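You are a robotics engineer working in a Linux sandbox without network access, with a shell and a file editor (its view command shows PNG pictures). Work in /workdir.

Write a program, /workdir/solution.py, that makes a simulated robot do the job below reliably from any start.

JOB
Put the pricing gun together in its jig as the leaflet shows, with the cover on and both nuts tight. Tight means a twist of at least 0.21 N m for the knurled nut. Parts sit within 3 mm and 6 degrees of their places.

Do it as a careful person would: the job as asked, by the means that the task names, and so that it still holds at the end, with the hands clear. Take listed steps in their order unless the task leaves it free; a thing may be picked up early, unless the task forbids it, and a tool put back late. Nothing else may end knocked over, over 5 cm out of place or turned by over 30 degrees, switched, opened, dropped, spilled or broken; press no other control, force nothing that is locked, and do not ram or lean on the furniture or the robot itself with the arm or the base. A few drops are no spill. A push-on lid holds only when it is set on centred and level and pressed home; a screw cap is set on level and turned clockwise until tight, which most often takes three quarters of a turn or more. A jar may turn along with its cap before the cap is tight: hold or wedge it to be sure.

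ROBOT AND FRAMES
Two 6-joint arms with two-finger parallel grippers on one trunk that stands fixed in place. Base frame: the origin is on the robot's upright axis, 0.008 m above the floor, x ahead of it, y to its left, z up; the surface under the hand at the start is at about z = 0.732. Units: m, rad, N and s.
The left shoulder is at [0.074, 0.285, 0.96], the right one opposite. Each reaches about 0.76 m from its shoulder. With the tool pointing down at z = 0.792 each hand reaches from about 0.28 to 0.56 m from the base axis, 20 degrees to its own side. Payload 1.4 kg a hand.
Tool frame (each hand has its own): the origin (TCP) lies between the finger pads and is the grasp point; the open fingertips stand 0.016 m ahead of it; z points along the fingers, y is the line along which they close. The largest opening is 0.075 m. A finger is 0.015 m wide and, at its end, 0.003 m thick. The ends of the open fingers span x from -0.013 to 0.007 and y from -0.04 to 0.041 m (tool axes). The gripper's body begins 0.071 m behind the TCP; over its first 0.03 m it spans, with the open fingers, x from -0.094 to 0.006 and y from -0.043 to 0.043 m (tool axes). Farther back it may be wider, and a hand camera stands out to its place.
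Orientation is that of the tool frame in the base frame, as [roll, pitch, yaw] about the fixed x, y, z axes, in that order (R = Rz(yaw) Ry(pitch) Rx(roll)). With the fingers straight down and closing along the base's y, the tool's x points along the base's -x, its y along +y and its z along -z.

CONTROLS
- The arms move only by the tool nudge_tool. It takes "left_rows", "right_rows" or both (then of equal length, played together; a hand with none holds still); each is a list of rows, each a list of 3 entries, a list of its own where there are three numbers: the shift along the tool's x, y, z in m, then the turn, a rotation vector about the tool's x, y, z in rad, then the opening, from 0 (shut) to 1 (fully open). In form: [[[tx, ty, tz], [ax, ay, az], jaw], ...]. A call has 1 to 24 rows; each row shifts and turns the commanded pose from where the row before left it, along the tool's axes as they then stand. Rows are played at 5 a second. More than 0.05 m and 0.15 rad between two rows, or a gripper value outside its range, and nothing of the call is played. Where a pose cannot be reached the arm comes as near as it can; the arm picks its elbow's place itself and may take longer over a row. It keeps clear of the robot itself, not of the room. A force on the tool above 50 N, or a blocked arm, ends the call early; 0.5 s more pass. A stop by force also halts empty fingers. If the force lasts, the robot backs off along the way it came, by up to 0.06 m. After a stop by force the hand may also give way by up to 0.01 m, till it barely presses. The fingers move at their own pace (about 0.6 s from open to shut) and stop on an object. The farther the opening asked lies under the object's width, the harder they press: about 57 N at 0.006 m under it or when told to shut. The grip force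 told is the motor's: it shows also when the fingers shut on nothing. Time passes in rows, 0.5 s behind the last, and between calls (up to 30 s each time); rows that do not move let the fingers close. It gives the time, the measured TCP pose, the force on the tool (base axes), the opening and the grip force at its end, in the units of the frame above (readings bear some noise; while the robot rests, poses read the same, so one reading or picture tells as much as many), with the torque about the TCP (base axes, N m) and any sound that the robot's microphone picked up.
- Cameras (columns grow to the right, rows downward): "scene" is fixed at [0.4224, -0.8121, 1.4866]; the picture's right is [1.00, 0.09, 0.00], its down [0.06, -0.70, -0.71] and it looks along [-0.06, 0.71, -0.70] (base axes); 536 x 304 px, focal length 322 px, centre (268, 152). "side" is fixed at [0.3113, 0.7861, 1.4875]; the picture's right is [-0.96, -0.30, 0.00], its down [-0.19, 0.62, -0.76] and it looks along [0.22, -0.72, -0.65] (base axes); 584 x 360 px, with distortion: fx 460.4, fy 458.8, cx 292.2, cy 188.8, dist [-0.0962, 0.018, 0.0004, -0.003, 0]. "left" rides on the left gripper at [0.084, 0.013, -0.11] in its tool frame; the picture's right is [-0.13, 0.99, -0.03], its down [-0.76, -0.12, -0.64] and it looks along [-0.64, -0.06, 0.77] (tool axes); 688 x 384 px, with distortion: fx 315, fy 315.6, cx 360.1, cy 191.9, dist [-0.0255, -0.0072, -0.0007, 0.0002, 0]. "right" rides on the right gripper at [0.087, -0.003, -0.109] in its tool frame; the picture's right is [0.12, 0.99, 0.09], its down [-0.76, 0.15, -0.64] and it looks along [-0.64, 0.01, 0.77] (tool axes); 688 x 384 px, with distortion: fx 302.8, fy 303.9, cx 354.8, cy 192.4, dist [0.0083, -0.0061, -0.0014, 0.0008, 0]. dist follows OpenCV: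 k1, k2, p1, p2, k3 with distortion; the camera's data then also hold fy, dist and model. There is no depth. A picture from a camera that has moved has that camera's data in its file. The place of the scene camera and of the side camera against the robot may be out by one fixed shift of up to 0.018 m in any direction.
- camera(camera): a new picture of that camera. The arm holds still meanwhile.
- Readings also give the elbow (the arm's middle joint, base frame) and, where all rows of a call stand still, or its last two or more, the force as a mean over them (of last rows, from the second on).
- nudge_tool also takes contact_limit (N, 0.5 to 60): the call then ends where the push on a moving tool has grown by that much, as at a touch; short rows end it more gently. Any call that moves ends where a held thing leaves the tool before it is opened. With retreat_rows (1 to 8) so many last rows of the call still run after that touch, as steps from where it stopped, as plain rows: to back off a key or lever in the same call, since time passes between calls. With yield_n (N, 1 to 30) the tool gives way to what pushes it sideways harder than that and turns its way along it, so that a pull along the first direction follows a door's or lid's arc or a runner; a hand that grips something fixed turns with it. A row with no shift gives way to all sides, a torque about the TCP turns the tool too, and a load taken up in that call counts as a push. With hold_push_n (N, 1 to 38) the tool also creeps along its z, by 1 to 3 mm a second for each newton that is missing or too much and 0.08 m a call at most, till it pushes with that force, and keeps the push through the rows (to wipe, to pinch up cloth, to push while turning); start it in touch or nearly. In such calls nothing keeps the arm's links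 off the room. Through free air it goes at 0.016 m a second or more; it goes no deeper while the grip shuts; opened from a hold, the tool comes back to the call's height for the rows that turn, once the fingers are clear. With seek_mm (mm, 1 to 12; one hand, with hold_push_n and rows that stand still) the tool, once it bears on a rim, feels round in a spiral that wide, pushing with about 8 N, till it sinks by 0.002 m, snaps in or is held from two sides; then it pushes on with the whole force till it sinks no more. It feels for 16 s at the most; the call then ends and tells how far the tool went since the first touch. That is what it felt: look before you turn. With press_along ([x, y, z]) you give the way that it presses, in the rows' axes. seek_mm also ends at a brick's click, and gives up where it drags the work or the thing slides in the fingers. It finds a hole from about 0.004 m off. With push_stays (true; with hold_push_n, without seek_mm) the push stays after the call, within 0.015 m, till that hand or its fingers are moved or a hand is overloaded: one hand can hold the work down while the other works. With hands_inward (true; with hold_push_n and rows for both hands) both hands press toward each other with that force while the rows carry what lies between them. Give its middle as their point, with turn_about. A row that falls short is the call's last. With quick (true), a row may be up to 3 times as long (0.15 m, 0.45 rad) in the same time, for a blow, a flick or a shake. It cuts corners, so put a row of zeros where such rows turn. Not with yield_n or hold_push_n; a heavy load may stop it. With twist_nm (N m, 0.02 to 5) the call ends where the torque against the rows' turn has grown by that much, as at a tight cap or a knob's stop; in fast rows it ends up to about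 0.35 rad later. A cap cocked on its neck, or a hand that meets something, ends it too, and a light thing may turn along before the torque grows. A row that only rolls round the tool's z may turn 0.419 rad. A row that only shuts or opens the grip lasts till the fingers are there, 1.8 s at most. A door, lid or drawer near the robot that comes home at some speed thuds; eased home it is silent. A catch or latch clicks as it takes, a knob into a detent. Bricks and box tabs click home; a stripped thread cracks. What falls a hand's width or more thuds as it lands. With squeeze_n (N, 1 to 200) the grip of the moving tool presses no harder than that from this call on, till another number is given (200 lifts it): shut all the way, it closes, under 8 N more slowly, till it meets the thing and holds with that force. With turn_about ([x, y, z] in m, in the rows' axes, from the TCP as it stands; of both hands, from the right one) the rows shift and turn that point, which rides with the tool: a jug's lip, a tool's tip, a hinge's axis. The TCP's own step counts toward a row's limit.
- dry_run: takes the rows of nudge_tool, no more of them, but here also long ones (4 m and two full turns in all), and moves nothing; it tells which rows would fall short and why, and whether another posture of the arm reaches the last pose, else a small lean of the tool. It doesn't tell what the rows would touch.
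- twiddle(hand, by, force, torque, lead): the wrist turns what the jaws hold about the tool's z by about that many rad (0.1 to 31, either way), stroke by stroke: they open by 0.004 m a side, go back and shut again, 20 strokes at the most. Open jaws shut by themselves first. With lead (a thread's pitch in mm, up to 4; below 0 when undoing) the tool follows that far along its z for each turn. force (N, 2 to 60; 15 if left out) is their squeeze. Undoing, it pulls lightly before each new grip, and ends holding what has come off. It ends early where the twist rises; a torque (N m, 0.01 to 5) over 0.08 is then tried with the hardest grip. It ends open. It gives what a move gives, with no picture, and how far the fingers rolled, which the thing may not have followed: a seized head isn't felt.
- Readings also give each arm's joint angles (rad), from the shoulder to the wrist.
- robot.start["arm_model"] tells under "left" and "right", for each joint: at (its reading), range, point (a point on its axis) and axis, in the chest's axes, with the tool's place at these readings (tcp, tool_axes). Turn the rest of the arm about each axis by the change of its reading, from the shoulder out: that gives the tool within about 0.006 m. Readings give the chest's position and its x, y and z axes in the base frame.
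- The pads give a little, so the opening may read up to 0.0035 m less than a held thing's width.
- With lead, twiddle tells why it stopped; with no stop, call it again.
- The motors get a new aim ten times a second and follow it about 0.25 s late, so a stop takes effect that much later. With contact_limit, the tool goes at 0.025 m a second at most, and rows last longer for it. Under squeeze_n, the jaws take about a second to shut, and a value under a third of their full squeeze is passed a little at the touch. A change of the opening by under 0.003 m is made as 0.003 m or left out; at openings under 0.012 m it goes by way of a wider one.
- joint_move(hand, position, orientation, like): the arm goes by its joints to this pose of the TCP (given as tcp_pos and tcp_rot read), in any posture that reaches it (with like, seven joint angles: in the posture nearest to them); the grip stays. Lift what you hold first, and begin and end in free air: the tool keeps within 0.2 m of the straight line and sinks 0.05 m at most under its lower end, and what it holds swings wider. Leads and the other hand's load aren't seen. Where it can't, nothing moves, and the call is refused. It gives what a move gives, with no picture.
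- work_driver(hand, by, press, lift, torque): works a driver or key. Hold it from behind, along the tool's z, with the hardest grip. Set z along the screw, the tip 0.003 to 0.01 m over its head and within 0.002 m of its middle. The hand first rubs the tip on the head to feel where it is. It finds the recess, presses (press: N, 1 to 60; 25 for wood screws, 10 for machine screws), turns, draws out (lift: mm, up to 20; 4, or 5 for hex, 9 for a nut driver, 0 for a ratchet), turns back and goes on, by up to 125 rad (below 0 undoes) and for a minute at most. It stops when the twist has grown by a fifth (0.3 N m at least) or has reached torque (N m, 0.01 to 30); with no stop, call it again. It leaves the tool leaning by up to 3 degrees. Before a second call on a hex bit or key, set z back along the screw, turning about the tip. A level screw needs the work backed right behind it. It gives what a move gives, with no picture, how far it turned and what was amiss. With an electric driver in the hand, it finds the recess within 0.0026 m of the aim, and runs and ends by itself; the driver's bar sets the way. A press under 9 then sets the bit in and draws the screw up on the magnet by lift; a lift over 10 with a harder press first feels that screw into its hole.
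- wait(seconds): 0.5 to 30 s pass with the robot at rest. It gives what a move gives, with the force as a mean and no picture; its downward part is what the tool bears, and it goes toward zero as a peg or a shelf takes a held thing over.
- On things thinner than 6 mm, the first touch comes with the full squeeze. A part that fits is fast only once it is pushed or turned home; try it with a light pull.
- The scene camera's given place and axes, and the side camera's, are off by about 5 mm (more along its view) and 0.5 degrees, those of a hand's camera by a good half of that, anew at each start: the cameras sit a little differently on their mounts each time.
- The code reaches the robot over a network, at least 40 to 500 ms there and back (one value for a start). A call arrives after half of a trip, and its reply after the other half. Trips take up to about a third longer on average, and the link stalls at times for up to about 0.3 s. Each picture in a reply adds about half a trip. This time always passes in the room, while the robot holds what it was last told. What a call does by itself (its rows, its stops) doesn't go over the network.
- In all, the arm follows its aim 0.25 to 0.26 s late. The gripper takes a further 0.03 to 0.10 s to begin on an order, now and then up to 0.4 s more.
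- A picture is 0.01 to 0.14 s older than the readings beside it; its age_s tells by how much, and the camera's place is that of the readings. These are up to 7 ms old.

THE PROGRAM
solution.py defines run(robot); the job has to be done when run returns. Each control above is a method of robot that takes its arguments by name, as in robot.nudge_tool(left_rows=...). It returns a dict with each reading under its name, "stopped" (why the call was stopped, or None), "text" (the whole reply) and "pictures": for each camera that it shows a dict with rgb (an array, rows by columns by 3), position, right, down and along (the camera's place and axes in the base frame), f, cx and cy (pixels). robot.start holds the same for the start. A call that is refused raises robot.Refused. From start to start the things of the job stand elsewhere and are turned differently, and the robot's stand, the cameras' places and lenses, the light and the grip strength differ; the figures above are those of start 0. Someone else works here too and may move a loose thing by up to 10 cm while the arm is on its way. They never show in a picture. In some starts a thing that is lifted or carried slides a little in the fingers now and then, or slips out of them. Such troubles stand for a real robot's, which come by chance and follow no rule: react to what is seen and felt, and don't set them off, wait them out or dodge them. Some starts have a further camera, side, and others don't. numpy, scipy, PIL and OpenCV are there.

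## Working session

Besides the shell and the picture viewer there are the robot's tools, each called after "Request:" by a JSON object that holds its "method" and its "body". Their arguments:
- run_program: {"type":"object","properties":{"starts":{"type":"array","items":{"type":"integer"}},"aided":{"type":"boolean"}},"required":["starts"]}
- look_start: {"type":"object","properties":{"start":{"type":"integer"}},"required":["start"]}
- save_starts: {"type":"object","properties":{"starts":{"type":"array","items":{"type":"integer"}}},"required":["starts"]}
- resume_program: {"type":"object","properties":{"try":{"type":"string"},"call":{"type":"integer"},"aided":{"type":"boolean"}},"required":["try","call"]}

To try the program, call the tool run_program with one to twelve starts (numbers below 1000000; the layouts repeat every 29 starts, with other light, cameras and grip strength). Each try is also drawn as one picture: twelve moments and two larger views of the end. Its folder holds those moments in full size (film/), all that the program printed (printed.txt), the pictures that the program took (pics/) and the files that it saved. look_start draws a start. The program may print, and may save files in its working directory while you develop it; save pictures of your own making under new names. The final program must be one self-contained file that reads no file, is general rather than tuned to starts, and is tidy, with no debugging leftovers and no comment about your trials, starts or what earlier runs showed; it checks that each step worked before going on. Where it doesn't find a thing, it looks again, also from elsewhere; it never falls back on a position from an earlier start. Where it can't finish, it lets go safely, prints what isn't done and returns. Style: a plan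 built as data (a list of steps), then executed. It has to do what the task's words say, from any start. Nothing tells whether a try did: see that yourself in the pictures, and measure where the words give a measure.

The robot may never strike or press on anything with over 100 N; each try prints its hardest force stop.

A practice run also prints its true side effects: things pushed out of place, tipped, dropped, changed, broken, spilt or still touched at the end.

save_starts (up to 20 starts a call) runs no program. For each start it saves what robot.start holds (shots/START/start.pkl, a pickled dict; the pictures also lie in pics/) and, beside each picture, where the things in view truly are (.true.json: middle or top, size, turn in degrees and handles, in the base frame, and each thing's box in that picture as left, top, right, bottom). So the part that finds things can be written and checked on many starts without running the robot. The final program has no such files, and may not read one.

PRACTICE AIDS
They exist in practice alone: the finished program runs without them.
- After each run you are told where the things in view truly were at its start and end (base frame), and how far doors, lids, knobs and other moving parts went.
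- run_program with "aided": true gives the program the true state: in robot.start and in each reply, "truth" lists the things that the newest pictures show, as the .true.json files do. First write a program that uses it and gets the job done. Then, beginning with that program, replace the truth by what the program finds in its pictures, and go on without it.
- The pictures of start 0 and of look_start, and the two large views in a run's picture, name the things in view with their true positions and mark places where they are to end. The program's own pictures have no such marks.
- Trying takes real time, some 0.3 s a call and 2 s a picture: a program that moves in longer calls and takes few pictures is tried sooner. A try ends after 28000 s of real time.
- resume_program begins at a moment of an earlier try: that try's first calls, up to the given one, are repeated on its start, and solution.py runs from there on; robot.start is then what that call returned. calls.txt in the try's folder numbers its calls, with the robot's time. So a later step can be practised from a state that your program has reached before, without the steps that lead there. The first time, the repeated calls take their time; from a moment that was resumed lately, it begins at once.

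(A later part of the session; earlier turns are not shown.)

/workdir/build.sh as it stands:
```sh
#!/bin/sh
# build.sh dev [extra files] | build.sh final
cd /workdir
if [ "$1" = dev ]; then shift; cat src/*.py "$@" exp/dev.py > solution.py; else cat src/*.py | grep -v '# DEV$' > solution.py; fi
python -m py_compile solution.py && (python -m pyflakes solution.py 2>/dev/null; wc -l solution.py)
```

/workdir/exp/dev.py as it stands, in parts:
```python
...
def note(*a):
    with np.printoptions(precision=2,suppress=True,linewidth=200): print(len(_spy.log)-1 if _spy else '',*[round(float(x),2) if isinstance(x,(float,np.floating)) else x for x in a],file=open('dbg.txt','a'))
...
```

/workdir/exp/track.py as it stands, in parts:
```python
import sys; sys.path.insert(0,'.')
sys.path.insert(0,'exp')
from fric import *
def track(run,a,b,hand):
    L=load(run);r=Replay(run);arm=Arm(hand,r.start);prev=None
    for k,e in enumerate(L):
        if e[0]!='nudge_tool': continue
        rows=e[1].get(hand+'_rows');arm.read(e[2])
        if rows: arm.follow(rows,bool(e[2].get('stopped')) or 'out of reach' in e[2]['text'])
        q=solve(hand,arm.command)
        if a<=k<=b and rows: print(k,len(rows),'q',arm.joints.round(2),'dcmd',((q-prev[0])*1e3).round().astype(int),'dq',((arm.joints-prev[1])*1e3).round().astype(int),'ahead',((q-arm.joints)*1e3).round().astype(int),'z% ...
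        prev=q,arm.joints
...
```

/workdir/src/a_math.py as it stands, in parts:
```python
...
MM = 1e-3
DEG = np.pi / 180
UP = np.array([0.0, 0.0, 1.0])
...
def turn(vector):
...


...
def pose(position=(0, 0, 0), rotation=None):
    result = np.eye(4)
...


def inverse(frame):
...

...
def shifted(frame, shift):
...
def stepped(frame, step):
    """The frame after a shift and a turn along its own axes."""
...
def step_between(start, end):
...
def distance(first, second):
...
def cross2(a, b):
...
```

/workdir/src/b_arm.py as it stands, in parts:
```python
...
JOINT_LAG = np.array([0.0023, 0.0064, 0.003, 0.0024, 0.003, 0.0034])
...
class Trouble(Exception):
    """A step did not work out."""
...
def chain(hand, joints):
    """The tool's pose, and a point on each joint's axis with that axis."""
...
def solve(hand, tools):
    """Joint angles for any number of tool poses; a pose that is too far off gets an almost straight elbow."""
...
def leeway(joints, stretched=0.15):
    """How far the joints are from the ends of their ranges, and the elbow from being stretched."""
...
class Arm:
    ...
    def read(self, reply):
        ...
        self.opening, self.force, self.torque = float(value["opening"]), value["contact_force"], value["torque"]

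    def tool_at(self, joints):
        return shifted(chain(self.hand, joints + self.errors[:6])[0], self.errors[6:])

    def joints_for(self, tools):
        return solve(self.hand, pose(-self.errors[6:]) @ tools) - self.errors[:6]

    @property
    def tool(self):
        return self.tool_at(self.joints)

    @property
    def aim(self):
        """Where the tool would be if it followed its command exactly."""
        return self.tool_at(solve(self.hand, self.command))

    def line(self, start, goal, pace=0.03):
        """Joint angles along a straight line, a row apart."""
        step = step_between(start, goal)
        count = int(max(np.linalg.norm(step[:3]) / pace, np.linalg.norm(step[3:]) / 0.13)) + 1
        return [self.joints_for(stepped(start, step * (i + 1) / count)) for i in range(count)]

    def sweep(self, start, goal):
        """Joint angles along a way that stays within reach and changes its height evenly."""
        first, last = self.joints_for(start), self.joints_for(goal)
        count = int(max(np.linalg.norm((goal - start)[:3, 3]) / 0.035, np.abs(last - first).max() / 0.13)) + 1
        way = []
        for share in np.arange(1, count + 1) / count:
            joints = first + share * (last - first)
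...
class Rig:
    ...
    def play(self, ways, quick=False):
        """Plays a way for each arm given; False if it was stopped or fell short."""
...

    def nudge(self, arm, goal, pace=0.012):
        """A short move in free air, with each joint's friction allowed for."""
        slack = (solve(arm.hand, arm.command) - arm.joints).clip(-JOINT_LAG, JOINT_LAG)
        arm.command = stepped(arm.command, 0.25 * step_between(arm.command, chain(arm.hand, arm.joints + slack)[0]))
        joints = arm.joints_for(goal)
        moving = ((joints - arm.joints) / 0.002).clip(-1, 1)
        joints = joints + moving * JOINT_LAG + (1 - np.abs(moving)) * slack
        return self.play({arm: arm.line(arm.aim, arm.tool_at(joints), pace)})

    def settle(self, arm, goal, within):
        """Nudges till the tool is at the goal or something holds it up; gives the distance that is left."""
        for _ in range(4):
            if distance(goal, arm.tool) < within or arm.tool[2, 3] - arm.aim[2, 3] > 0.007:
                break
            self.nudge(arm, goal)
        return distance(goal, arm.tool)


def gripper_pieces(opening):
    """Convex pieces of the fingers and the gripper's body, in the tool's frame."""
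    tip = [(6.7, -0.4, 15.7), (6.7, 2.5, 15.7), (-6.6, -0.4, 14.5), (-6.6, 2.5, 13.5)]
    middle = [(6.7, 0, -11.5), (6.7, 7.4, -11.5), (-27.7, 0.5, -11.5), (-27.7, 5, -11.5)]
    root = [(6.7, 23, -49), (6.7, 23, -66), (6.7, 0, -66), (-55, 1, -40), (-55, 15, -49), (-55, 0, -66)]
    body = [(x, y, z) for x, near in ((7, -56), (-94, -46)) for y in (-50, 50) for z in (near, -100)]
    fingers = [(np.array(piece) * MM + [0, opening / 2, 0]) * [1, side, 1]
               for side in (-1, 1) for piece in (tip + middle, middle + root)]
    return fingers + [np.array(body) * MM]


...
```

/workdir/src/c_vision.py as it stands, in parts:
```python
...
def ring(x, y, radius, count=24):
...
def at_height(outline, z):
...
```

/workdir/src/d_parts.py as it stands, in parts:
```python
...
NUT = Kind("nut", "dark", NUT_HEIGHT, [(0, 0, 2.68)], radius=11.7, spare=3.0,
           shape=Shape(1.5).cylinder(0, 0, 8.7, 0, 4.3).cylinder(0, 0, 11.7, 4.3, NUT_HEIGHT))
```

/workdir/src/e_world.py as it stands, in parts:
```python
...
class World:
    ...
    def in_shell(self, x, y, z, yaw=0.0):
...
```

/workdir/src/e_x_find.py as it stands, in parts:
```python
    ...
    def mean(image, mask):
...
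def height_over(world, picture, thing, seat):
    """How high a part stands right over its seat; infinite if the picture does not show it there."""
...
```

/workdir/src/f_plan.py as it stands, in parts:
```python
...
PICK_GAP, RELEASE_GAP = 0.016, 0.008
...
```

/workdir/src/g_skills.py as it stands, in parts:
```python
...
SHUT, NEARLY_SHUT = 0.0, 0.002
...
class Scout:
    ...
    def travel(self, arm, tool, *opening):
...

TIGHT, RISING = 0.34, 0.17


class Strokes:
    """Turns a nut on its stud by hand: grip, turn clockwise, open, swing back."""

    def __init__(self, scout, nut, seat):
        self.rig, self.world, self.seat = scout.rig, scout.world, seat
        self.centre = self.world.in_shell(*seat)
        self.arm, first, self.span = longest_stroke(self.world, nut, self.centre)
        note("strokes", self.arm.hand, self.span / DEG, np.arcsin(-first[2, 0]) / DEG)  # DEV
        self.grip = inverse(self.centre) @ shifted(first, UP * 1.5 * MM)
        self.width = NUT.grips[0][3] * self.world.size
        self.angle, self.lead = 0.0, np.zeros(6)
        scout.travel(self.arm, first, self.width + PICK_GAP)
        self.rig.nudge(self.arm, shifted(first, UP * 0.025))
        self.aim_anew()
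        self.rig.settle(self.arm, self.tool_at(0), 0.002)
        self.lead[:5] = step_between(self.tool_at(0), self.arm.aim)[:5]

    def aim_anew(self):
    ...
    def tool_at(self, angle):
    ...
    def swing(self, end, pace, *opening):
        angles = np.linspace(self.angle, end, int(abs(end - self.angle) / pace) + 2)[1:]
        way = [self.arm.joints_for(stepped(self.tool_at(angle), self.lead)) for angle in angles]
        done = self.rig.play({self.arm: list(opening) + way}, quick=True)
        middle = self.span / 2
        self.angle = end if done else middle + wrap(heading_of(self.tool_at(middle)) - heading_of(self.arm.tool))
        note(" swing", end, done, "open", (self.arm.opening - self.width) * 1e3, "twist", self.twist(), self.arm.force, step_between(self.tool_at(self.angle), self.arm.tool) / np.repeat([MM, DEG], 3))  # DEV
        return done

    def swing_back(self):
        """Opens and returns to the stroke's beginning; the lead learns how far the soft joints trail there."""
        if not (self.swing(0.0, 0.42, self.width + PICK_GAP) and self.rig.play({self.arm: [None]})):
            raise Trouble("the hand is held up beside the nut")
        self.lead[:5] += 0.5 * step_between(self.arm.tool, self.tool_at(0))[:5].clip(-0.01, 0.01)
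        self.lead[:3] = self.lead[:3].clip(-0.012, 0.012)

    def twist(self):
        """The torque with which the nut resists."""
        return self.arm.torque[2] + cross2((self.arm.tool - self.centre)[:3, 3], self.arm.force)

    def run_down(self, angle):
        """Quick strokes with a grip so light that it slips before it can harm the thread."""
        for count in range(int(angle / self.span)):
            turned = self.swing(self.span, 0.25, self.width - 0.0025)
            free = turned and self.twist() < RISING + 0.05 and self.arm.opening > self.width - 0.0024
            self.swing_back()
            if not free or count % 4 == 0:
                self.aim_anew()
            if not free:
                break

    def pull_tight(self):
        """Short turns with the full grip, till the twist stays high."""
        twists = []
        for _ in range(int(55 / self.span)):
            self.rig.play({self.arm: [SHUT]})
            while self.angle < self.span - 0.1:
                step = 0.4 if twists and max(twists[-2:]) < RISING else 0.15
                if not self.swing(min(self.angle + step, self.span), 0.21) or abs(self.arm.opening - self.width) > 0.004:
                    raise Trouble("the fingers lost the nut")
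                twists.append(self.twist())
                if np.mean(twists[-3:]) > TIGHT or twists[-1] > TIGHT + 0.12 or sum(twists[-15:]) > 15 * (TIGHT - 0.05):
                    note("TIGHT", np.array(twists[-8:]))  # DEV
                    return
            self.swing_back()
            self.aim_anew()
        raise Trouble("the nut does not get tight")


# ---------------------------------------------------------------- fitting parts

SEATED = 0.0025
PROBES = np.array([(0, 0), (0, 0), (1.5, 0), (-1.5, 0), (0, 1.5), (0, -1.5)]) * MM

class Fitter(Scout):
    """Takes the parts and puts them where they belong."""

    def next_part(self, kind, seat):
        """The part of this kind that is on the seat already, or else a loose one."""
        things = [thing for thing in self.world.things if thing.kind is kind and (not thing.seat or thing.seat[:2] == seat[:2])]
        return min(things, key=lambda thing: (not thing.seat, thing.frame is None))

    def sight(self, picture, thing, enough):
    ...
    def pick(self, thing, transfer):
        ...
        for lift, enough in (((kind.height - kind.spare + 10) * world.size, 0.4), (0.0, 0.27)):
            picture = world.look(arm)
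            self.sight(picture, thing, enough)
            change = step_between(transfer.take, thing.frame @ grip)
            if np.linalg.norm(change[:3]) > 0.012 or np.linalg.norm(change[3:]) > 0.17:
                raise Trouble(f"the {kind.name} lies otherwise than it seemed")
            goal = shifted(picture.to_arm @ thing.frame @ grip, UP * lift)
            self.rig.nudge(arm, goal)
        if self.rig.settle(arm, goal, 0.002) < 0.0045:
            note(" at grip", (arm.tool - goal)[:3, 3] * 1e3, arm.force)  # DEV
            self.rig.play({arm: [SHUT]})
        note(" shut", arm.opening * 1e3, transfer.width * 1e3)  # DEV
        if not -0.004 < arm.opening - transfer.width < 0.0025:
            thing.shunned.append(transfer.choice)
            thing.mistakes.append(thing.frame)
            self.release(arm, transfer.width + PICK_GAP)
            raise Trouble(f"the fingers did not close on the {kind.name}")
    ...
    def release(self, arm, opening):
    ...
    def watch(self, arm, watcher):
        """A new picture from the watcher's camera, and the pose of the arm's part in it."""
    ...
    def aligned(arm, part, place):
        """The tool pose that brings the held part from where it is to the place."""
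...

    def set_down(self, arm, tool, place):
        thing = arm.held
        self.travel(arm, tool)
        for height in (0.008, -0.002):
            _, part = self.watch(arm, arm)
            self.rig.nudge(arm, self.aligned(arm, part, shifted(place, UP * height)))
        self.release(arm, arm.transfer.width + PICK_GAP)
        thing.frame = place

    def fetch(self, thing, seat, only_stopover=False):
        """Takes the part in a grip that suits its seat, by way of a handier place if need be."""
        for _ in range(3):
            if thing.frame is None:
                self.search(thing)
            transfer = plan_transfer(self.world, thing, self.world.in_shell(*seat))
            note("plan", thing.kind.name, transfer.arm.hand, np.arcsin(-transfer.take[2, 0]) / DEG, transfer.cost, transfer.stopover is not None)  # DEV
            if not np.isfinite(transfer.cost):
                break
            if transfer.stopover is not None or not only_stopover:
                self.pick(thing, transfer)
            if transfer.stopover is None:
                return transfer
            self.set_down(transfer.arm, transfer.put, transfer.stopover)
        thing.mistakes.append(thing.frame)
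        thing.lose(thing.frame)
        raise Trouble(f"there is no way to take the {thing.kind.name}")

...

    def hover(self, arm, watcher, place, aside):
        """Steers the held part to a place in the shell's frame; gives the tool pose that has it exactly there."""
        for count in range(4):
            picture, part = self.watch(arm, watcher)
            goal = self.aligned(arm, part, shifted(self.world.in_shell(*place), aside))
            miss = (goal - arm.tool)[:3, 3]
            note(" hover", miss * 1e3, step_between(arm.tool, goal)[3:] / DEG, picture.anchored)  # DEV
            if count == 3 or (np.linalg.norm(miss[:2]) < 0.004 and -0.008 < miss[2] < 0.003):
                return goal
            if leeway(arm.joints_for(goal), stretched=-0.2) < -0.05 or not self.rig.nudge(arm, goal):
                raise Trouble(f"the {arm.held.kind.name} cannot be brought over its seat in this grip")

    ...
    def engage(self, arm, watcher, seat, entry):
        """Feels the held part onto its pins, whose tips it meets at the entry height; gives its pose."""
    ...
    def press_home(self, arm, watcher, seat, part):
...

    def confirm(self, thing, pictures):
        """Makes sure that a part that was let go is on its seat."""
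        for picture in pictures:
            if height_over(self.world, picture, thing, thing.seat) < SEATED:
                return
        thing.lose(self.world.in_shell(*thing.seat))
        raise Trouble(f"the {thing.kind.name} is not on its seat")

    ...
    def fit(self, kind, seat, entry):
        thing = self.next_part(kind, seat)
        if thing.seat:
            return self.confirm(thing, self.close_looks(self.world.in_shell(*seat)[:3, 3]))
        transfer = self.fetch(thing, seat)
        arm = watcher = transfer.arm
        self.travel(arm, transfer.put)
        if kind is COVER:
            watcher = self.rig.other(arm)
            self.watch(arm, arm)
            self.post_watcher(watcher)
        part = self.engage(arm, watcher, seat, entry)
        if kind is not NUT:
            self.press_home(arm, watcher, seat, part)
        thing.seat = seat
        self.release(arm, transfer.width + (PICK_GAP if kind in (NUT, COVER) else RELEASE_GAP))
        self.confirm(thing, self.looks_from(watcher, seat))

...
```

```bash
cd /workdir && cp -r src src_v1 && python - <<'E'
import re
p='src/b_arm.py';s=open(p).read()
old=s[s.index('    def nudge(self, arm, goal, pace=0.012):'):s.index('    def settle(self')]
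new='''    def nudge(self, arm, *goals, pace=0.012):
        """Short straight moves that begin in free air, where the tool's lag also shows if the command has strayed."""
        resting = chain(arm.hand, arm.joints + arm.slack)[0]
        arm.command = stepped(arm.command, 0.15 * step_between(arm.command, resting))
        legs = (arm.line(start, goal, pace) for start, goal in zip((arm.tool,) + goals, goals))
        return self.play({arm: arm.eased(sum(legs, []))})

'''
s=s.replace(old,new)
s=s.replace('''    def line(self, start, goal, pace=0.03):''','''    @property
    def slack(self):
        """How far friction has the joints trail their command."""
        return (solve(self.hand, self.command) - self.joints).clip(-JOINT_LAG, JOINT_LAG)

    def eased(self, way):
        """The way with each joint led by as much as its friction will hold it back."""
        slack, led = self.slack, []
        for before, joints in zip([self.joints] + way, way):
            slack = (slack + (joints - before) * JOINT_LAG / 0.001).clip(-JOINT_LAG, JOINT_LAG)
            led.append(joints + slack)
        return led

    def line(self, start, goal, pace=0.03):''')
open(p,'w').write(s)

p='src/g_skills.py';s=open(p).read()
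old=s[s.index('TIGHT, RISING'):s.index('class Strokes')]
s=s.replace(old,'TIGHT, RISING = 0.29, 0.1\n\n\n')
s=s.replace("self.angle, self.lead = 0.0, np.zeros(6)","self.angle, self.twists = 0.0, [0.08] * 3")
s=s.replace("        self.lead[:5] = step_between(self.tool_at(0), self.arm.aim)[:5]\n","")
s=s.replace("way = [self.arm.joints_for(stepped(self.tool_at(angle), self.lead)) for angle in angles]","way = self.arm.eased([self.arm.joints_for(self.tool_at(angle)) for angle in angles])")
old=s[s.index('    def swing_back(self):'):s.index('# ---------------------------------------------------------------- fitting parts')]
new='''    def swing_back(self):
        if not self.swing(0.0, 0.42, self.width + PICK_GAP):
            raise Trouble("the hand is held up beside the nut")
        self.rig.settle(self.arm, self.tool_at(0), 0.0035)

    def twist(self):
        """The torque with which the nut resists, beyond what the joints' friction takes in every turn."""
        self.twists.append(self.arm.torque[2] + cross2((self.arm.tool - self.centre)[:3, 3], self.arm.force))
        note("  twist", self.twists[-1], np.median(self.twists))  # DEV
        return self.twists[-1] - np.clip(np.median(self.twists), 0.05, 0.13)

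    def run_down(self, angle):
        """Quick strokes with a grip so light that it slips before it can harm the thread."""
        for count in range(int(angle / self.span)):
            turned = self.swing(self.span, 0.25, self.width - 0.0025)
            free = turned and self.twist() < RISING + 0.03 and self.arm.opening > self.width - 0.0024
            self.swing_back()
            if not free or count % 4 == 0:
                self.aim_anew()
            if not free:
                break

    def pull_tight(self):
        """Short turns with the full grip, till the twist stays high."""
        twists = [RISING]
        for _ in range(int(55 / self.span)):
            self.rig.play({self.arm: [SHUT]})
            while self.angle < self.span - 0.1:
                step = 0.4 if max(twists[-2:]) < RISING else 0.15
                if not self.swing(min(self.angle + step, self.span), 0.21) or abs(self.arm.opening - self.width) > 0.004:
                    raise Trouble("the fingers lost the nut")
                twists.append(self.twist())
                if np.mean(twists[-2:]) > TIGHT or twists[-1] > TIGHT + 0.1 or sum(twists[-15:]) > 15 * (TIGHT - 0.05):
                    note("TIGHT", np.array(twists[-8:]))  # DEV
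                    return
            self.swing_back()
            self.aim_anew()
        raise Trouble("the nut does not get tight")


'''
s=s.replace(old,new)
s=s.replace('"twist", self.twist(), self.arm.force, step_between(self.tool_at','self.arm.force, step_between(self.tool_at')

old=s[s.index('SEATED = '):s.index('class Fitter')]
s=s.replace(old,'''SEATED, ENTERED, HOVER = 0.0025, 0.0033, 0.005
PROBES = at_height(np.vstack([np.zeros((3, 2)), ring(0, 0, 1.5 * MM, 5)[[0, 2, 4, 1, 3]]]), 0)


''')
old=s[s.index('    def set_down(self'):s.index('    def fetch(self')]
new='''    def land(self, arm, watcher, place, beyond):
        """Steers the held part to just over a place, then lowers it by so much more than it takes."""
        over = inverse(self.world.shell) @ shifted(place, UP * HOVER)
        for count in range(4):
            picture, part = self.watch(arm, watcher)
            goal = self.aligned(arm, part, self.world.shell @ over)
            miss = (goal - arm.tool)[:3, 3]
            note(" hover", miss * 1e3, step_between(arm.tool, goal)[3:] / DEG, picture.anchored)  # DEV
            if count == 3 or (np.linalg.norm(miss[:2]) < 0.005 and -0.008 < miss[2] < 0.003):
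                break
            if leeway(arm.joints_for(goal), stretched=-0.2) < -0.05 or not self.rig.nudge(arm, goal):
                raise Trouble(f"the {arm.held.kind.name} cannot be brought to its place in this grip")
        self.rig.nudge(arm, goal, shifted(goal, -UP * (HOVER + beyond)), pace=0.005)

    def set_down(self, arm, tool, place):
        thing = arm.held
        self.travel(arm, tool)
        self.land(arm, arm, place, 0.003)
        self.release(arm, arm.transfer.width + PICK_GAP)
        thing.frame = place

'''
s=s.replace(old,new)
old=s[s.index('    def hover(self'):s.index('    def confirm(self')]
new='''    def push(self, arm, shift, radius=0.0):
        """Aims the tool so far beyond where it is held up, and works it round in a circle."""
        centre = pose(arm.tool[:3, 3] + shift, arm.aim[:3, :3])
        circle = [*ring(0, 0, radius, 8), (radius, 0), (0, 0)] if radius else []
        self.rig.play({arm: arm.line(arm.aim, centre, 0.005) + [arm.joints_for(shifted(centre, [x, y, 0])) for x, y in circle]})

    def work_in(self, arm, watcher, seat, entry):
        """Works a landed part down its pins; yields the way from the part to their tips as long as it is not home."""
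        world, thing = self.world, arm.held
        for count in range(4):
            picture, part = self.watch(arm, watcher)
            miss = (world.in_shell(*seat[:2], entry) - part)[:3, 3]
            height, depth, centred = part[2, 3] - world.in_shell(*seat)[2, 3], miss[2], np.linalg.norm(miss[:2]) < 0.005
            note(" TRY" if count == 0 else " PUSH", thing.kind.name, "miss", miss * 1e3, "lag", (arm.tool - arm.aim)[:3, 3] * 1e3, arm.force)  # DEV
            if centred and depth > ENTERED and height < 2.5 * SEATED:
                if min(height_over(world, picture, thing, seat), height + MM) < (0.0015 if thing.kind is NUT else SEATED):
                    yield None
            yield miss
            if count == 3 or not centred or (count and depth < 0.0012):
                return
            sliding = count == 0 and depth > 0.005
            down = min(height, depth + 0.008) + 0.008 + 0.005 * count
            self.push(arm, miss * ([1, 1, 0] if sliding else [2, 2, 0]) - UP * down, 0.0 if sliding else 0.006)

    def insert(self, arm, watcher, seat, entry):
        """Feels the held part onto its pins, whose tips it meets at the entry height, and presses it home."""
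        world, kind, aside = self.world, arm.held.kind, np.zeros(3)
        for probe in PROBES:
            self.land(arm, watcher, shifted(world.in_shell(*seat[:2], entry, *seat[3:]), aside + probe), 0.01)
            misses = []
            for miss in self.work_in(arm, watcher, seat, entry):
                if miss is None:
                    return
                misses.append(miss)
            aside[:2] = (aside + 0.5 * (misses[0] + probe))[:2].clip(-0.003, 0.003)
            may_have_caught = kind is NUT and np.linalg.norm(miss[:2]) < 0.005 and miss[2] > 0.0012
            lift = 0.007 if may_have_caught else 0.007 + miss[2]
            self.rig.play({arm: arm.eased(arm.line(arm.tool, shifted(arm.tool, UP * lift), 0.008))})
            if may_have_caught and self.watch(arm, watcher)[1][2, 3] < world.in_shell(*seat[:2], entry)[2, 3] - 0.0015:
                note(" CAUGHT")  # DEV
                return self.push(arm, -UP * 0.01)
        raise Trouble(f"the {kind.name} does not go on")

'''
s=s.replace(old,new)
s=s.replace('''        part = self.engage(arm, watcher, seat, entry)
        if kind is not NUT:
            self.press_home(arm, watcher, seat, part)
''','''        self.insert(arm, watcher, seat, entry)
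''')
open(p,'w').write(s)
E
grep -n "nudge(" src/*.py
```

```text
src/b_arm.py:190:    def nudge(self, arm, *goals, pace=0.012):
src/b_arm.py:202:            self.nudge(arm, goal)
src/g_skills.py:152:        self.rig.nudge(self.arm, shifted(first, UP * 0.025))
src/g_skills.py:250:            self.rig.nudge(arm, goal)
src/g_skills.py:300:            if leeway(arm.joints_for(goal), stretched=-0.2) < -0.05 or not self.rig.nudge(arm, goal):
src/g_skills.py:302:        self.rig.nudge(arm, goal, shifted(goal, -UP * (HOVER + beyond)), pace=0.005)
```

```bash
cd /workdir && export OMP_NUM_THREADS=1 && python - <<'E'
p='src/g_skills.py';s=open(p).read()
old=s[s.index('    def work_in(self'):s.index('            aside[:2] =')]
new='''    def work_in(self, arm, watcher, seat, entry):
        """Works a landed part down its pins. If it does not get home, gives the ways from it to their tips as seen."""
        world, thing, misses = self.world, arm.held, []
        for count in range(4):
            picture, part = self.watch(arm, watcher)
            miss = (world.in_shell(*seat[:2], entry) - part)[:3, 3]
            height, depth, centred = part[2, 3] - world.in_shell(*seat)[2, 3], miss[2], np.linalg.norm(miss[:2]) < 0.005
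            note(" TRY" if count == 0 else " PUSH", thing.kind.name, "miss", miss * 1e3, "lag", (arm.tool - arm.aim)[:3, 3] * 1e3, arm.force)  # DEV
            if centred and depth > ENTERED and height < 2.5 * SEATED:
                if min(height_over(world, picture, thing, seat), height + MM) < (0.0015 if thing.kind is NUT else SEATED):
                    return []
            misses.append(miss)
            if count == 3 or not centred or (count and depth < 0.0012):
                return misses
            sliding = count == 0 and depth > 0.005
            down = min(height, depth + 0.008) + 0.008 + 0.005 * count
            self.push(arm, miss * ([0, 0, 0] if sliding else [2, 2, 0]) - UP * down, 0.0 if sliding else 0.006)

    def insert(self, arm, watcher, seat, entry):
        """Feels the held part onto its pins, whose tips it meets at the entry height, and presses it home."""
        world, kind, aside = self.world, arm.held.kind, np.zeros(3)
        for probe in PROBES:
            self.land(arm, watcher, shifted(world.in_shell(*seat[:2], entry, *seat[3:]), aside + probe), 0.01)
            misses = self.work_in(arm, watcher, seat, entry)
            if not misses:
                return
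            miss = misses[-1]
'''
s=s.replace(old,new);open(p,'w').write(s)
E
awk '$1>=56 && $1<=76' runs/015_start60/dbg.txt | cut -c1-170; python exp/track.py 015_start60 56 75 left
```

```text
56 plan nut left 20.0 3.63 False
56 STEP fit the print head 94.4
56 plan print head left 4.99 0.5 False
58  sight print head 0.85 [ 0.97 -0.41  1.9  -0.2   0.09 -0.5 ] True
60  sight print head 0.96 [-0.84 -0.06 -0.04 -0.19  0.02 -0.12] True
65  shut 43.8 27.85
66 TROUBLE the fingers did not close on the print head
66 plan print head left 14.6 2.54 False
68  sight print head 0.92 [ 0.2   0.2   0.06  0.09 -0.01 -0.01] True
70  sight print head 0.97 [-0.    0.15 -0.05  0.2   0.03 -0.05] True
74  at grip [-0.75 -0.23  0.95] [ 2.5  1.2 -1.2]
75  shut 27.0 27.86
76   hold 0.95 0.66 [-0.83 -0.08 -0.49  0.01 -0.27  0.07]
56 7 q [-0.64  0.39  0.65 -0.27  0.1   0.04] dcmd [  -1 -242  -33  275   -1   -1] dq [   1 -222  -22  268   -2    3] ahead [-1 -4 -4 -2  3  1] z-3.4
57 14 q [ 0.31  0.88 -0.42  0.98  0.03 -0.1 ] dcmd [  940   510 -1072  1252   -76  -148] dq [  942   498 -1069  1244   -71  -141] ahead [-2  8 -7  6 -2 -6] z1.8
59 4 q [ 0.31  0.93 -0.34  0.87  0.02 -0.09] dcmd [   9   45   99 -126   -8   16] dq [   8   47   87 -112   -4    5] ahead [-1  6  5 -7 -6  4] z3.8
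61 2 q [ 0.31  0.97 -0.31  0.81  0.02 -0.09] dcmd [  0  36  28 -63  -1   7] dq [  0  33  29 -60  -6   7] ahead [ -1   8   4 -10  -1   4] z4.5
62 1 q [ 0.31  0.97 -0.32  0.8   0.02 -0.09] dcmd [  1   2 -16   2   9  -1] dq [ -2   7 -11  -6   2  -1] ahead [ 2  3 -1 -3  6  4] z1.3
63 1 q [ 0.32  0.97 -0.3   0.8   0.02 -0.08] dcmd [  3 -12  11  12   3   1] dq [ 5 -5 16  3  6  3] ahead [ 0 -4 -6  6  3  2] z-3.2
64 1 q [ 0.31  0.96 -0.31  0.81  0.02 -0.09] dcmd [ -7   1 -14   2  -9  -8] dq [-5 -4 -7  4 -7 -1] ahead [ -2   1 -13   5   1  -5] z-2.4
65 1 q [ 0.31  0.96 -0.33  0.8   0.02 -0.09] dcmd [  7   5  -7 -13   6  -1] dq [  4   0 -17  -3   2  -2] ahead [ 1  6 -4 -5  5 -4] z1.9
66 6 q [ 0.31  0.88 -0.4   0.96  0.02 -0.09] dcmd [  0 -85 -83 169   0   0] dq [ -1 -78 -73 155   0  -4] ahead [  2  -1 -14   8   5   0] z-3.8
67 5 q [ 0.3   0.69 -0.06  0.66  0.01 -0.1 ] dcmd [ -21 -200  356 -314  -14   -8] dq [ -15 -192  337 -300   -7   -9] ahead [-4 -9  6 -6 -2  0] z-2.5
69 4 q [ 0.3   0.75 -0.02  0.54  0.   -0.09] dcmd [  12   77   36 -110   -4   13] dq [   4   60   46 -118   -9    8] ahead [ 4  9 -4  2  3  5] z2.8
71 3 q [ 0.31  0.8   0.01  0.47  0.   -0.09] dcmd [  4  52  26 -71   6   5] dq [  4  51  27 -70   2   2] ahead [ 4 10 -5  2  7  9] z3.4
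72 1 q [ 0.31  0.81 -0.01  0.49  0.01 -0.08] dcmd [  0   2 -16  14   4   3] dq [  2   9 -19  20   6   5] ahead [ 2  3 -2 -4  5  7] z0.9
73 1 q [ 0.31  0.81  0.    0.48  0.01 -0.08] dcmd [ -8 -15  16 -14  -8  -5] dq [ -2  -4  11 -15  -2   0] ahead [-4 -8  3 -3 -2  3] z-2.8
74 1 q [ 0.3   0.8  -0.    0.48  0.   -0.09] dcmd [  2  -3 -16  14  -1  -4] dq [-2 -8 -5  6 -7 -2] ahead [ 0 -3 -9  5  5  0] z-3.5
75 1 q [ 0.31  0.8  -0.01  0.49  0.   -0.09] dcmd [0 0 0 0 0 0] dq [ 1  2 -6  5  2  0] ahead [-2 -6 -3 -1  2  0] z-3.2
```

```bash
cd /workdir && python - <<'E'
p='src/b_arm.py';s=open(p).read()
old=s[s.index('    def settle(self'):s.index('def gripper_pieces')]
new='''    def settle(self, arm, goal, within):
        """Nudges till the tool is near the goal, asking a little less each time; False if something holds it up."""
        for count in range(8):
            if distance(goal, arm.tool) < within + 0.0005 * count:
                return True
            if arm.tool[2, 3] - arm.aim[2, 3] > 0.011:
                break
            self.nudge(arm, goal)
        return False


'''
s=s.replace(old,new);open(p,'w').write(s)
p='src/g_skills.py';s=open(p).read()
s=s.replace("if self.rig.settle(arm, goal, 0.002) < 0.0045:","if self.rig.settle(arm, goal, 0.002):")
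open(p,'w').write(s)
E
./build.sh dev
```

```text
1796 solution.py
```

Request:
{"method": "run_program", "body": {"starts": [61,62,63,64], "aided": true}}

```text
start 61: the program ran to its end; ended at 601 s after 381 calls; force stops 0; side effects: none; picture: runs/018_start61/film.png
truly, at the start (base frame, m): price label roll middle [0.514, -0.22, 0.751], turned 119.0 degrees; guide roller middle [0.314, -0.392, 0.742], turned 133.0 degrees; feed wheel middle [0.456, -0.259, 0.751], turned 163.0 degrees; ink roller middle [0.451, -0.325, 0.751], turned -54.0 degrees; print head middle [0.515, 0.139, 0.751], turned 94.0 degrees; trigger lever middle [0.461, 0.251, 0.751], turned -11.0 degrees; pricing gun cover middle [0.327, 0.108, 0.749], turned 72.0 degrees; knurled nut middle [0.477, -0.389, 0.738], turned 34.0 degrees; knurled nut middle [0.39, -0.421, 0.738], turned 150.0 degrees; pen pot middle [0.254, -0.483, 0.78], turned 67.0 degrees; pricing gun parts board middle [0.395, -0.036, 0.74], turned -89.0 degrees; pricing gun shell middle [0.457, -0.036, 0.759], turned -89.0 degrees
truly, at the end (base frame, m): price label roll middle [0.492, -0.017, 0.755], turned 112.0 degrees; guide roller middle [0.492, 0.032, 0.755], turned 85.0 degrees; feed wheel middle [0.42, 0.03, 0.755], turned -134.0 degrees; ink roller middle [0.416, 0.071, 0.755], turned -11.0 degrees; print head middle [0.459, 0.057, 0.755], turned -90.0 degrees; trigger lever middle [0.435, -0.068, 0.755], turned -89.0 degrees; pricing gun cover middle [0.458, -0.037, 0.761], turned -90.0 degrees; knurled nut middle [0.484, -0.134, 0.777], turned -58.0 degrees; knurled nut middle [0.46, 0.018, 0.777], turned 10.0 degrees; pen pot middle [0.254, -0.483, 0.78], turned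 67.0 degrees; pricing gun parts board middle [0.395, -0.036, 0.74], turned -89.0 degrees; pricing gun leaflet middle [0.695, 0.303, 0.861], turned -86.0 degrees; pricing gun shell middle [0.458, -0.036, 0.759], turned -90.0 degrees
find the jig and the parts
lay the nuts ready
fit the print head
fit the ink roller
fit the feed wheel
fit the label roll
fit the guide roller
  the guide roller lies otherwise than it seemed
  the guide roller lies otherwise than it seemed
  the guide roller lies otherwise than it seemed
  the guide roller lies otherwise than it seemed
fit the trigger
put the cover on
screw on the nut at the head
screw on the nut at the handle
  the nut does not go on
  the nut lies otherwise than it seemed
take the hands clear
The pricing gun is together, with both nuts tight.

start 62: the program ran to its end; ended at 724 s after 469 calls; force stops 0; side effects: none; picture: runs/018_start62/film.png
truly, at the start (base frame, m): price label roll middle [0.364, -0.245, 0.756], turned -60.0 degrees; guide roller middle [0.614, -0.326, 0.748], turned 74.0 degrees; feed wheel middle [0.633, -0.134, 0.748], turned 102.0 degrees; ink roller middle [0.5, -0.337, 0.748], turned -67.0 degrees; print head middle [0.507, 0.257, 0.756], turned -79.0 degrees; trigger lever middle [0.523, 0.339, 0.756], turned 163.0 degrees; pricing gun cover middle [0.34, 0.172, 0.755], turned -97.0 degrees; knurled nut middle [0.422, -0.104, 0.752], turned 83.0 degrees; knurled nut middle [0.656, -0.068, 0.744], turned -57.0 degrees; pricing gun parts board middle [0.437, 0.058, 0.746], turned -84.0 degrees; pricing gun shell middle [0.497, 0.063, 0.765], turned -84.0 degrees
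truly, at the end (base frame, m): price label roll middle [0.529, 0.085, 0.76], turned -93.0 degrees; guide roller middle [0.523, 0.132, 0.76], turned 132.0 degrees; feed wheel middle [0.454, 0.123, 0.76], turned 75.0 degrees; ink roller middle [0.446, 0.162, 0.76], turned -14.0 degrees; print head middle [0.488, 0.154, 0.76], turned -85.0 degrees; trigger lever middle [0.371, 0.029, 0.754], turned -147.0 degrees; pricing gun cover middle [0.34, 0.172, 0.755], turned -97.0 degrees; knurled nut middle [0.422, -0.104, 0.752], turned 83.0 degrees; knurled nut middle [0.414, 0.007, 0.752], turned -29.0 degrees; spray bottle middle [0.272, 0.58, 0.872], turned 176.0 degrees; pricing gun parts board middle [0.437, 0.058, 0.746], turned -84.0 degrees; pricing gun shell middle [0.497, 0.064, 0.765], turned -84.0 degrees
find the jig and the parts
lay the nuts ready
fit the print head
fit the ink roller
fit the feed wheel
fit the label roll
fit the guide roller
fit the trigger
  the trigger does not go on
  the trigger is not where it was
  the trigger lies otherwise than it seemed
  the trigger lies otherwise than it seemed
  the trigger is not where it was
  the trigger lies otherwise than it seemed
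  the trigger is not where it was
  the trigger is nowhere to be seen
  the trigger is nowhere to be seen
Not done: fit the trigger; put the cover on; screw on the nut at the head; screw on the nut at the handle

start 63: the program ran to its end; ended at 454 s after 290 calls; force stops 0; side effects: none; picture: runs/018_start63/film.png
truly, at the start (base frame, m): price label roll middle [0.35, -0.196, 0.756], turned 175.0 degrees; guide roller middle [0.323, -0.055, 0.756], turned -154.0 degrees; feed wheel middle [0.312, 0.0, 0.756], turned 83.0 degrees; ink roller middle [0.466, -0.142, 0.756], turned -150.0 degrees; print head middle [0.535, 0.252, 0.756], turned -48.0 degrees; trigger lever middle [0.394, 0.339, 0.756], turned 118.0 degrees; pricing gun cover middle [0.271, 0.348, 0.754], turned -89.0 degrees; knurled nut middle [0.558, -0.243, 0.743], turned -175.0 degrees; knurled nut middle [0.522, -0.05, 0.752], turned -61.0 degrees; pricing gun parts board middle [0.399, 0.112, 0.745], turned -84.0 degrees; pricing gun shell middle [0.461, 0.117, 0.764], turned -84.0 degrees; pricing gun leaflet middle [0.685, 0.443, 0.861], turned -87.0 degrees
truly, at the end (base frame, m): price label roll middle [0.494, 0.138, 0.759], turned -88.0 degrees; guide roller middle [0.49, 0.187, 0.759], turned -128.0 degrees; feed wheel middle [0.418, 0.179, 0.759], turned 159.0 degrees; ink roller middle [0.41, 0.219, 0.759], turned -117.0 degrees; print head middle [0.455, 0.209, 0.759], turned -84.0 degrees; trigger lever middle [0.442, 0.083, 0.759], turned -84.0 degrees; pricing gun cover middle [0.462, 0.116, 0.766], turned -85.0 degrees; knurled nut middle [0.46, 0.171, 0.782], turned 74.0 degrees; knurled nut middle [0.496, 0.022, 0.782], turned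 56.0 degrees; pricing gun parts board middle [0.399, 0.112, 0.745], turned -84.0 degrees; pricing gun shell middle [0.462, 0.117, 0.764], turned -85.0 degrees; pricing gun leaflet middle [0.685, 0.443, 0.861], turned -87.0 degrees
find the jig and the parts
lay the nuts ready
fit the print head
fit the ink roller
fit the feed wheel
fit the label roll
fit the guide roller
fit the trigger
put the cover on
screw on the nut at the head
screw on the nut at the handle
take the hands clear
The pricing gun is together, with both nuts tight.

start 64: the program ran to its end; ended at 470 s after 282 calls; force stops 0; side effects: none; picture: runs/018_start64/film.png
truly, at the start (base frame, m): price label roll middle [0.352, -0.342, 0.754], turned 17.0 degrees; guide roller middle [0.49, -0.279, 0.756], turned 179.0 degrees; feed wheel middle [0.531, -0.361, 0.747], turned 121.0 degrees; ink roller middle [0.349, -0.274, 0.756], turned -44.0 degrees; print head middle [0.535, 0.316, 0.756], turned 82.0 degrees; trigger lever middle [0.411, 0.246, 0.756], turned 121.0 degrees; pricing gun cover middle [0.288, 0.144, 0.755], turned -106.0 degrees; knurled nut middle [0.379, -0.177, 0.752], turned 71.0 degrees; knurled nut middle [0.456, -0.198, 0.752], turned 0.0 degrees; pricing gun parts board middle [0.42, 0.004, 0.746], turned -88.0 degrees; pricing gun shell middle [0.482, 0.005, 0.765], turned -88.0 degrees
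truly, at the end (base frame, m): price label roll middle [0.515, 0.024, 0.76], turned 143.0 degrees; feed wheel middle [0.442, 0.069, 0.76], turned -157.0 degrees; print head middle [0.479, 0.097, 0.76], turned -88.0 degrees; trigger lever middle [0.46, -0.026, 0.76], turned -87.0 degrees; pricing gun cover middle [0.482, 0.006, 0.766], turned -88.0 degrees; knurled nut middle [0.511, -0.09, 0.782], turned 77.0 degrees; knurled nut middle [0.483, 0.058, 0.782], turned 11.0 degrees; spray bottle middle [0.446, 0.538, 0.872], turned -60.0 degrees; pricing gun parts board middle [0.42, 0.004, 0.746], turned -88.0 degrees; pricing gun shell middle [0.482, 0.005, 0.765], turned -88.0 degrees
find the jig and the parts
lay the nuts ready
fit the print head
fit the ink roller
fit the feed wheel
fit the label roll
fit the guide roller
fit the trigger
put the cover on
screw on the nut at the head
screw on the nut at the handle
take the hands clear
The pricing gun is together, with both nuts tight.
```

```bash
cd /workdir; for s in 61 62 63 64; do echo == $s; grep -E "TRY|PUSH|TROUBLE|SLID|CAUGHT|TIGHT|real s|strokes" runs/018_start$s/dbg.txt | sed -E 's/ lag.*//' | cut -c1-90 | awk '{printf "%s | ", $0} NR%2==0{print ""}'; echo; done
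```

```text
== 61
41  TRY print head miss [ 0.43  0.19 10.81] | 43  PUSH print head miss [ 0.43  0.21 18.  ] | 
59  TRY ink roller miss [-0.36 -0.1   7.39] | 61  PUSH ink roller miss [-0.05 -0.53 18.39] | 
76  TRY feed wheel miss [-0.21 -0.47  9.68] | 78  PUSH feed wheel miss [-0.69 -1.19 19.47] | 
93  TRY label roll miss [ 0.67  0.37 10.01] | 95  PUSH label roll miss [ 0.53  0.23 16.67] | 
99 TROUBLE the guide roller lies otherwise than it seemed | 102 TROUBLE the guide roller lies otherwise than it seemed | 
105 TROUBLE the guide roller lies otherwise than it seemed | 107 TROUBLE the guide roller lies otherwise than it seemed | 
135  TRY guide roller miss [-0.24  0.54 10.04] | 137  PUSH guide roller miss [-0.58  0.62 19.52] | 
152  TRY trigger miss [-0.41  0.39 10.91] | 154  PUSH trigger miss [-0.26  0.39 17.19] | 
185  TRY cover miss [-1.02  0.81 12.09] | 201  TRY nut miss [-2.8  -0.58  1.86] | 
203  PUSH nut miss [-4.22 -3.03  1.84] | 209  TRY nut miss [-0.82 -2.55  7.22] | 
211 strokes left 210.0 10.0 | 246 TIGHT [-0.17 -0.   -0.04 -0.01  0.05 -0.05  0.32  0.36] | 
259   SLID | 263  TRY nut miss [-0.33  0.04 -2.72] | 
265  PUSH nut miss [-0.36 -0.05 -2.78] | 269  TRY nut miss [-2.03 -0.34 -2.48] | 
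271  PUSH nut miss [-1.77 -0.33 -2.6 ] | 275  TRY nut miss [-0.16  0.09 -2.52] | 
277  PUSH nut miss [-0.29 -0.22 -2.46] | 281  TRY nut miss [-1.95 -0.95 -2.39] | 
283  PUSH nut miss [-2.19 -1.2  -2.19] | 287  TRY nut miss [ 0.33  0.16 -1.87] | 
289  PUSH nut miss [ 0.46 -0.12 -2.05] | 293  TRY nut miss [ 1.75 -1.46  2.8 ] | 
295  PUSH nut miss [ 1.3  -1.54  2.87] | 297  PUSH nut miss [ 1.25 -1.77  2.68] | 
299  PUSH nut miss [ 1.56 -1.21  2.87] | 306  TRY nut miss [-2.87  0.02 -1.95] | 
308  PUSH nut miss [-2.96 -0.47 -1.9 ] | 312  TRY nut miss [-0.53  0.07 -1.48] | 
314  PUSH nut miss [-0.6  -0.41 -1.62] | 315 TROUBLE the nut does not go on | 
323 TROUBLE the nut lies otherwise than it seemed | 338  TRY nut miss [ 1.12 -0.31  4.25] | 
340 strokes right 170.0 5.0 | 378 TIGHT [-0.02 -0.03 -0.01  0.03 -0.04  0.03  0.08  0.48] | 
381 real s 1029.92 cpu 43.1 | 
== 62
68  TRY print head miss [ 0.68 -0.48 10.79] | 70  PUSH print head miss [ 0.97 -0.43 17.03] | 
86  TRY ink roller miss [-1.62 -1.43  7.54] | 88  PUSH ink roller miss [-1.73 -1.99 18.99] | 
107  TRY feed wheel miss [-1.04 -0.27 12.94] | 109  PUSH feed wheel miss [-1.82 -1.13 18.57] | 
124  TRY label roll miss [ 1.01  1.07 13.23] | 126  PUSH label roll miss [ 0.71  0.78 16.51] | 
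135   SLID | 155  TRY guide roller miss [-0.35  0.52 10.42] | 
157  PUSH guide roller miss [-0.74  0.73 18.88] | 187   SLID | 
195  TRY trigger miss [-0.75  0.65  1.66] | 197  PUSH trigger miss [-5.24  3.4   0.89] | 
203  TRY trigger miss [0.09 2.07 3.45] | 205  PUSH trigger miss [0.27 2.24 9.08] | 
207  PUSH trigger miss [0.09 2.31 9.02] | 209  PUSH trigger miss [0.04 2.29 8.95] | 
215  TRY trigger miss [-2.01  0.08  1.5 ] | 217  PUSH trigger miss [-5.7   2.39  1.56] | 
221  TRY trigger miss [-1.65 -0.02  1.54] | 223  PUSH trigger miss [-5.58  2.24  1.31] | 
229  TRY trigger miss [ 1.01 -0.64  1.62] | 231  PUSH trigger miss [-5.61  3.26  1.1 ] | 
235  TRY trigger miss [-2.26 -0.16  1.59] | 237  PUSH trigger miss [-5.11  3.72  1.37] | 
243  TRY trigger miss [ 0.23 -1.27  1.07] | 245  PUSH trigger miss [-5.53  2.2   1.14] | 
251  TRY trigger miss [0.46 1.56 1.9 ] | 253  PUSH trigger miss [0.23 2.32 9.37] | 
255  PUSH trigger miss [0.06 2.33 9.02] | 257  PUSH trigger miss [0.24 2.33 9.18] | 
258 TROUBLE the trigger does not go on | 268 TROUBLE the trigger is not where it was | 
297 TROUBLE the trigger lies otherwise than it seemed | 300 TROUBLE the trigger lies otherwise than it seemed | 
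303 TROUBLE the trigger is not where it was | 352 TROUBLE the trigger lies otherwise than it seemed | 
354 TROUBLE the trigger is not where it was | 410 TROUBLE the trigger is nowhere to be seen | 
468 TROUBLE the trigger is nowhere to be seen | 469 real s 908.07 cpu 185.27 | 

== 63
54  TRY print head miss [ 0.56 -0.1  10.52] | 56  PUSH print head miss [-0.6   0.36 18.92] | 
71  TRY ink roller miss [-3.91  0.74  9.23] | 73  PUSH ink roller miss [-4.39  1.15 20.39] | 
88  TRY feed wheel miss [-0.64 -0.77 10.77] | 90  PUSH feed wheel miss [-0.89 -0.2  18.61] | 
120  TRY label roll miss [ 0.62 -0.15 10.46] | 122  PUSH label roll miss [ 0.46 -0.01 16.56] | 
137  TRY guide roller miss [-1.02  0.54 10.25] | 139  PUSH guide roller miss [-1.26  0.65 19.77] | 
156  TRY trigger miss [ 0.63  0.36 11.37] | 158  PUSH trigger miss [ 0.59  0.44 18.13] | 
175  TRY cover miss [ 1.01 -0.7  13.53] | 191  TRY nut miss [-2.75  0.32  8.19] | 
193 strokes left 210.0 5.0 | 230 TIGHT [-0.03  0.01  0.03  0.04  0.19  0.23  0.2   0.44] | 
246  TRY nut miss [-0.9  -1.34  5.92] | 248 strokes left 190.0 15.0 | 
287 TIGHT [-0.01  0.01  0.02  0.03  0.27  0.18  0.26  0.38] | 290 real s 818.03 cpu 36.15 | 

== 64
41  TRY print head miss [0.43 0.01 9.63] | 43  PUSH print head miss [ 0.31  0.15 18.3 ] | 
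59  TRY ink roller miss [-1.   -1.38 10.77] | 61  PUSH ink roller miss [-1.03 -1.4  19.16] | 
76  TRY feed wheel miss [-0.4  -0.44 10.04] | 78  PUSH feed wheel miss [-0.58 -0.78 18.49] | 
110  TRY label roll miss [ 1.4  -0.12 10.49] | 112  PUSH label roll miss [ 0.97  0.05 16.52] | 
128  TRY guide roller miss [-1.37 -1.35  2.31] | 130  PUSH guide roller miss [-1.37 -2.02 18.93] | 
160  TRY trigger miss [0.33 0.09 0.88] | 162  PUSH trigger miss [-0.   -1.16 18.72] | 
179  TRY cover miss [ 0.68  0.85 11.24] | 195  TRY nut miss [1.3  0.49 1.14] | 
197  PUSH nut miss [-0.54 -1.18  5.96] | 199 strokes left 210.0 15.0 | 
227 TIGHT [0.1  0.45] | 243  TRY nut miss [0.02 0.07 5.75] | 
245 strokes right 160.0 10.0 | 279 TIGHT [0.1  0.42] | 
282 real s 749.36 cpu 33.16 | 
```

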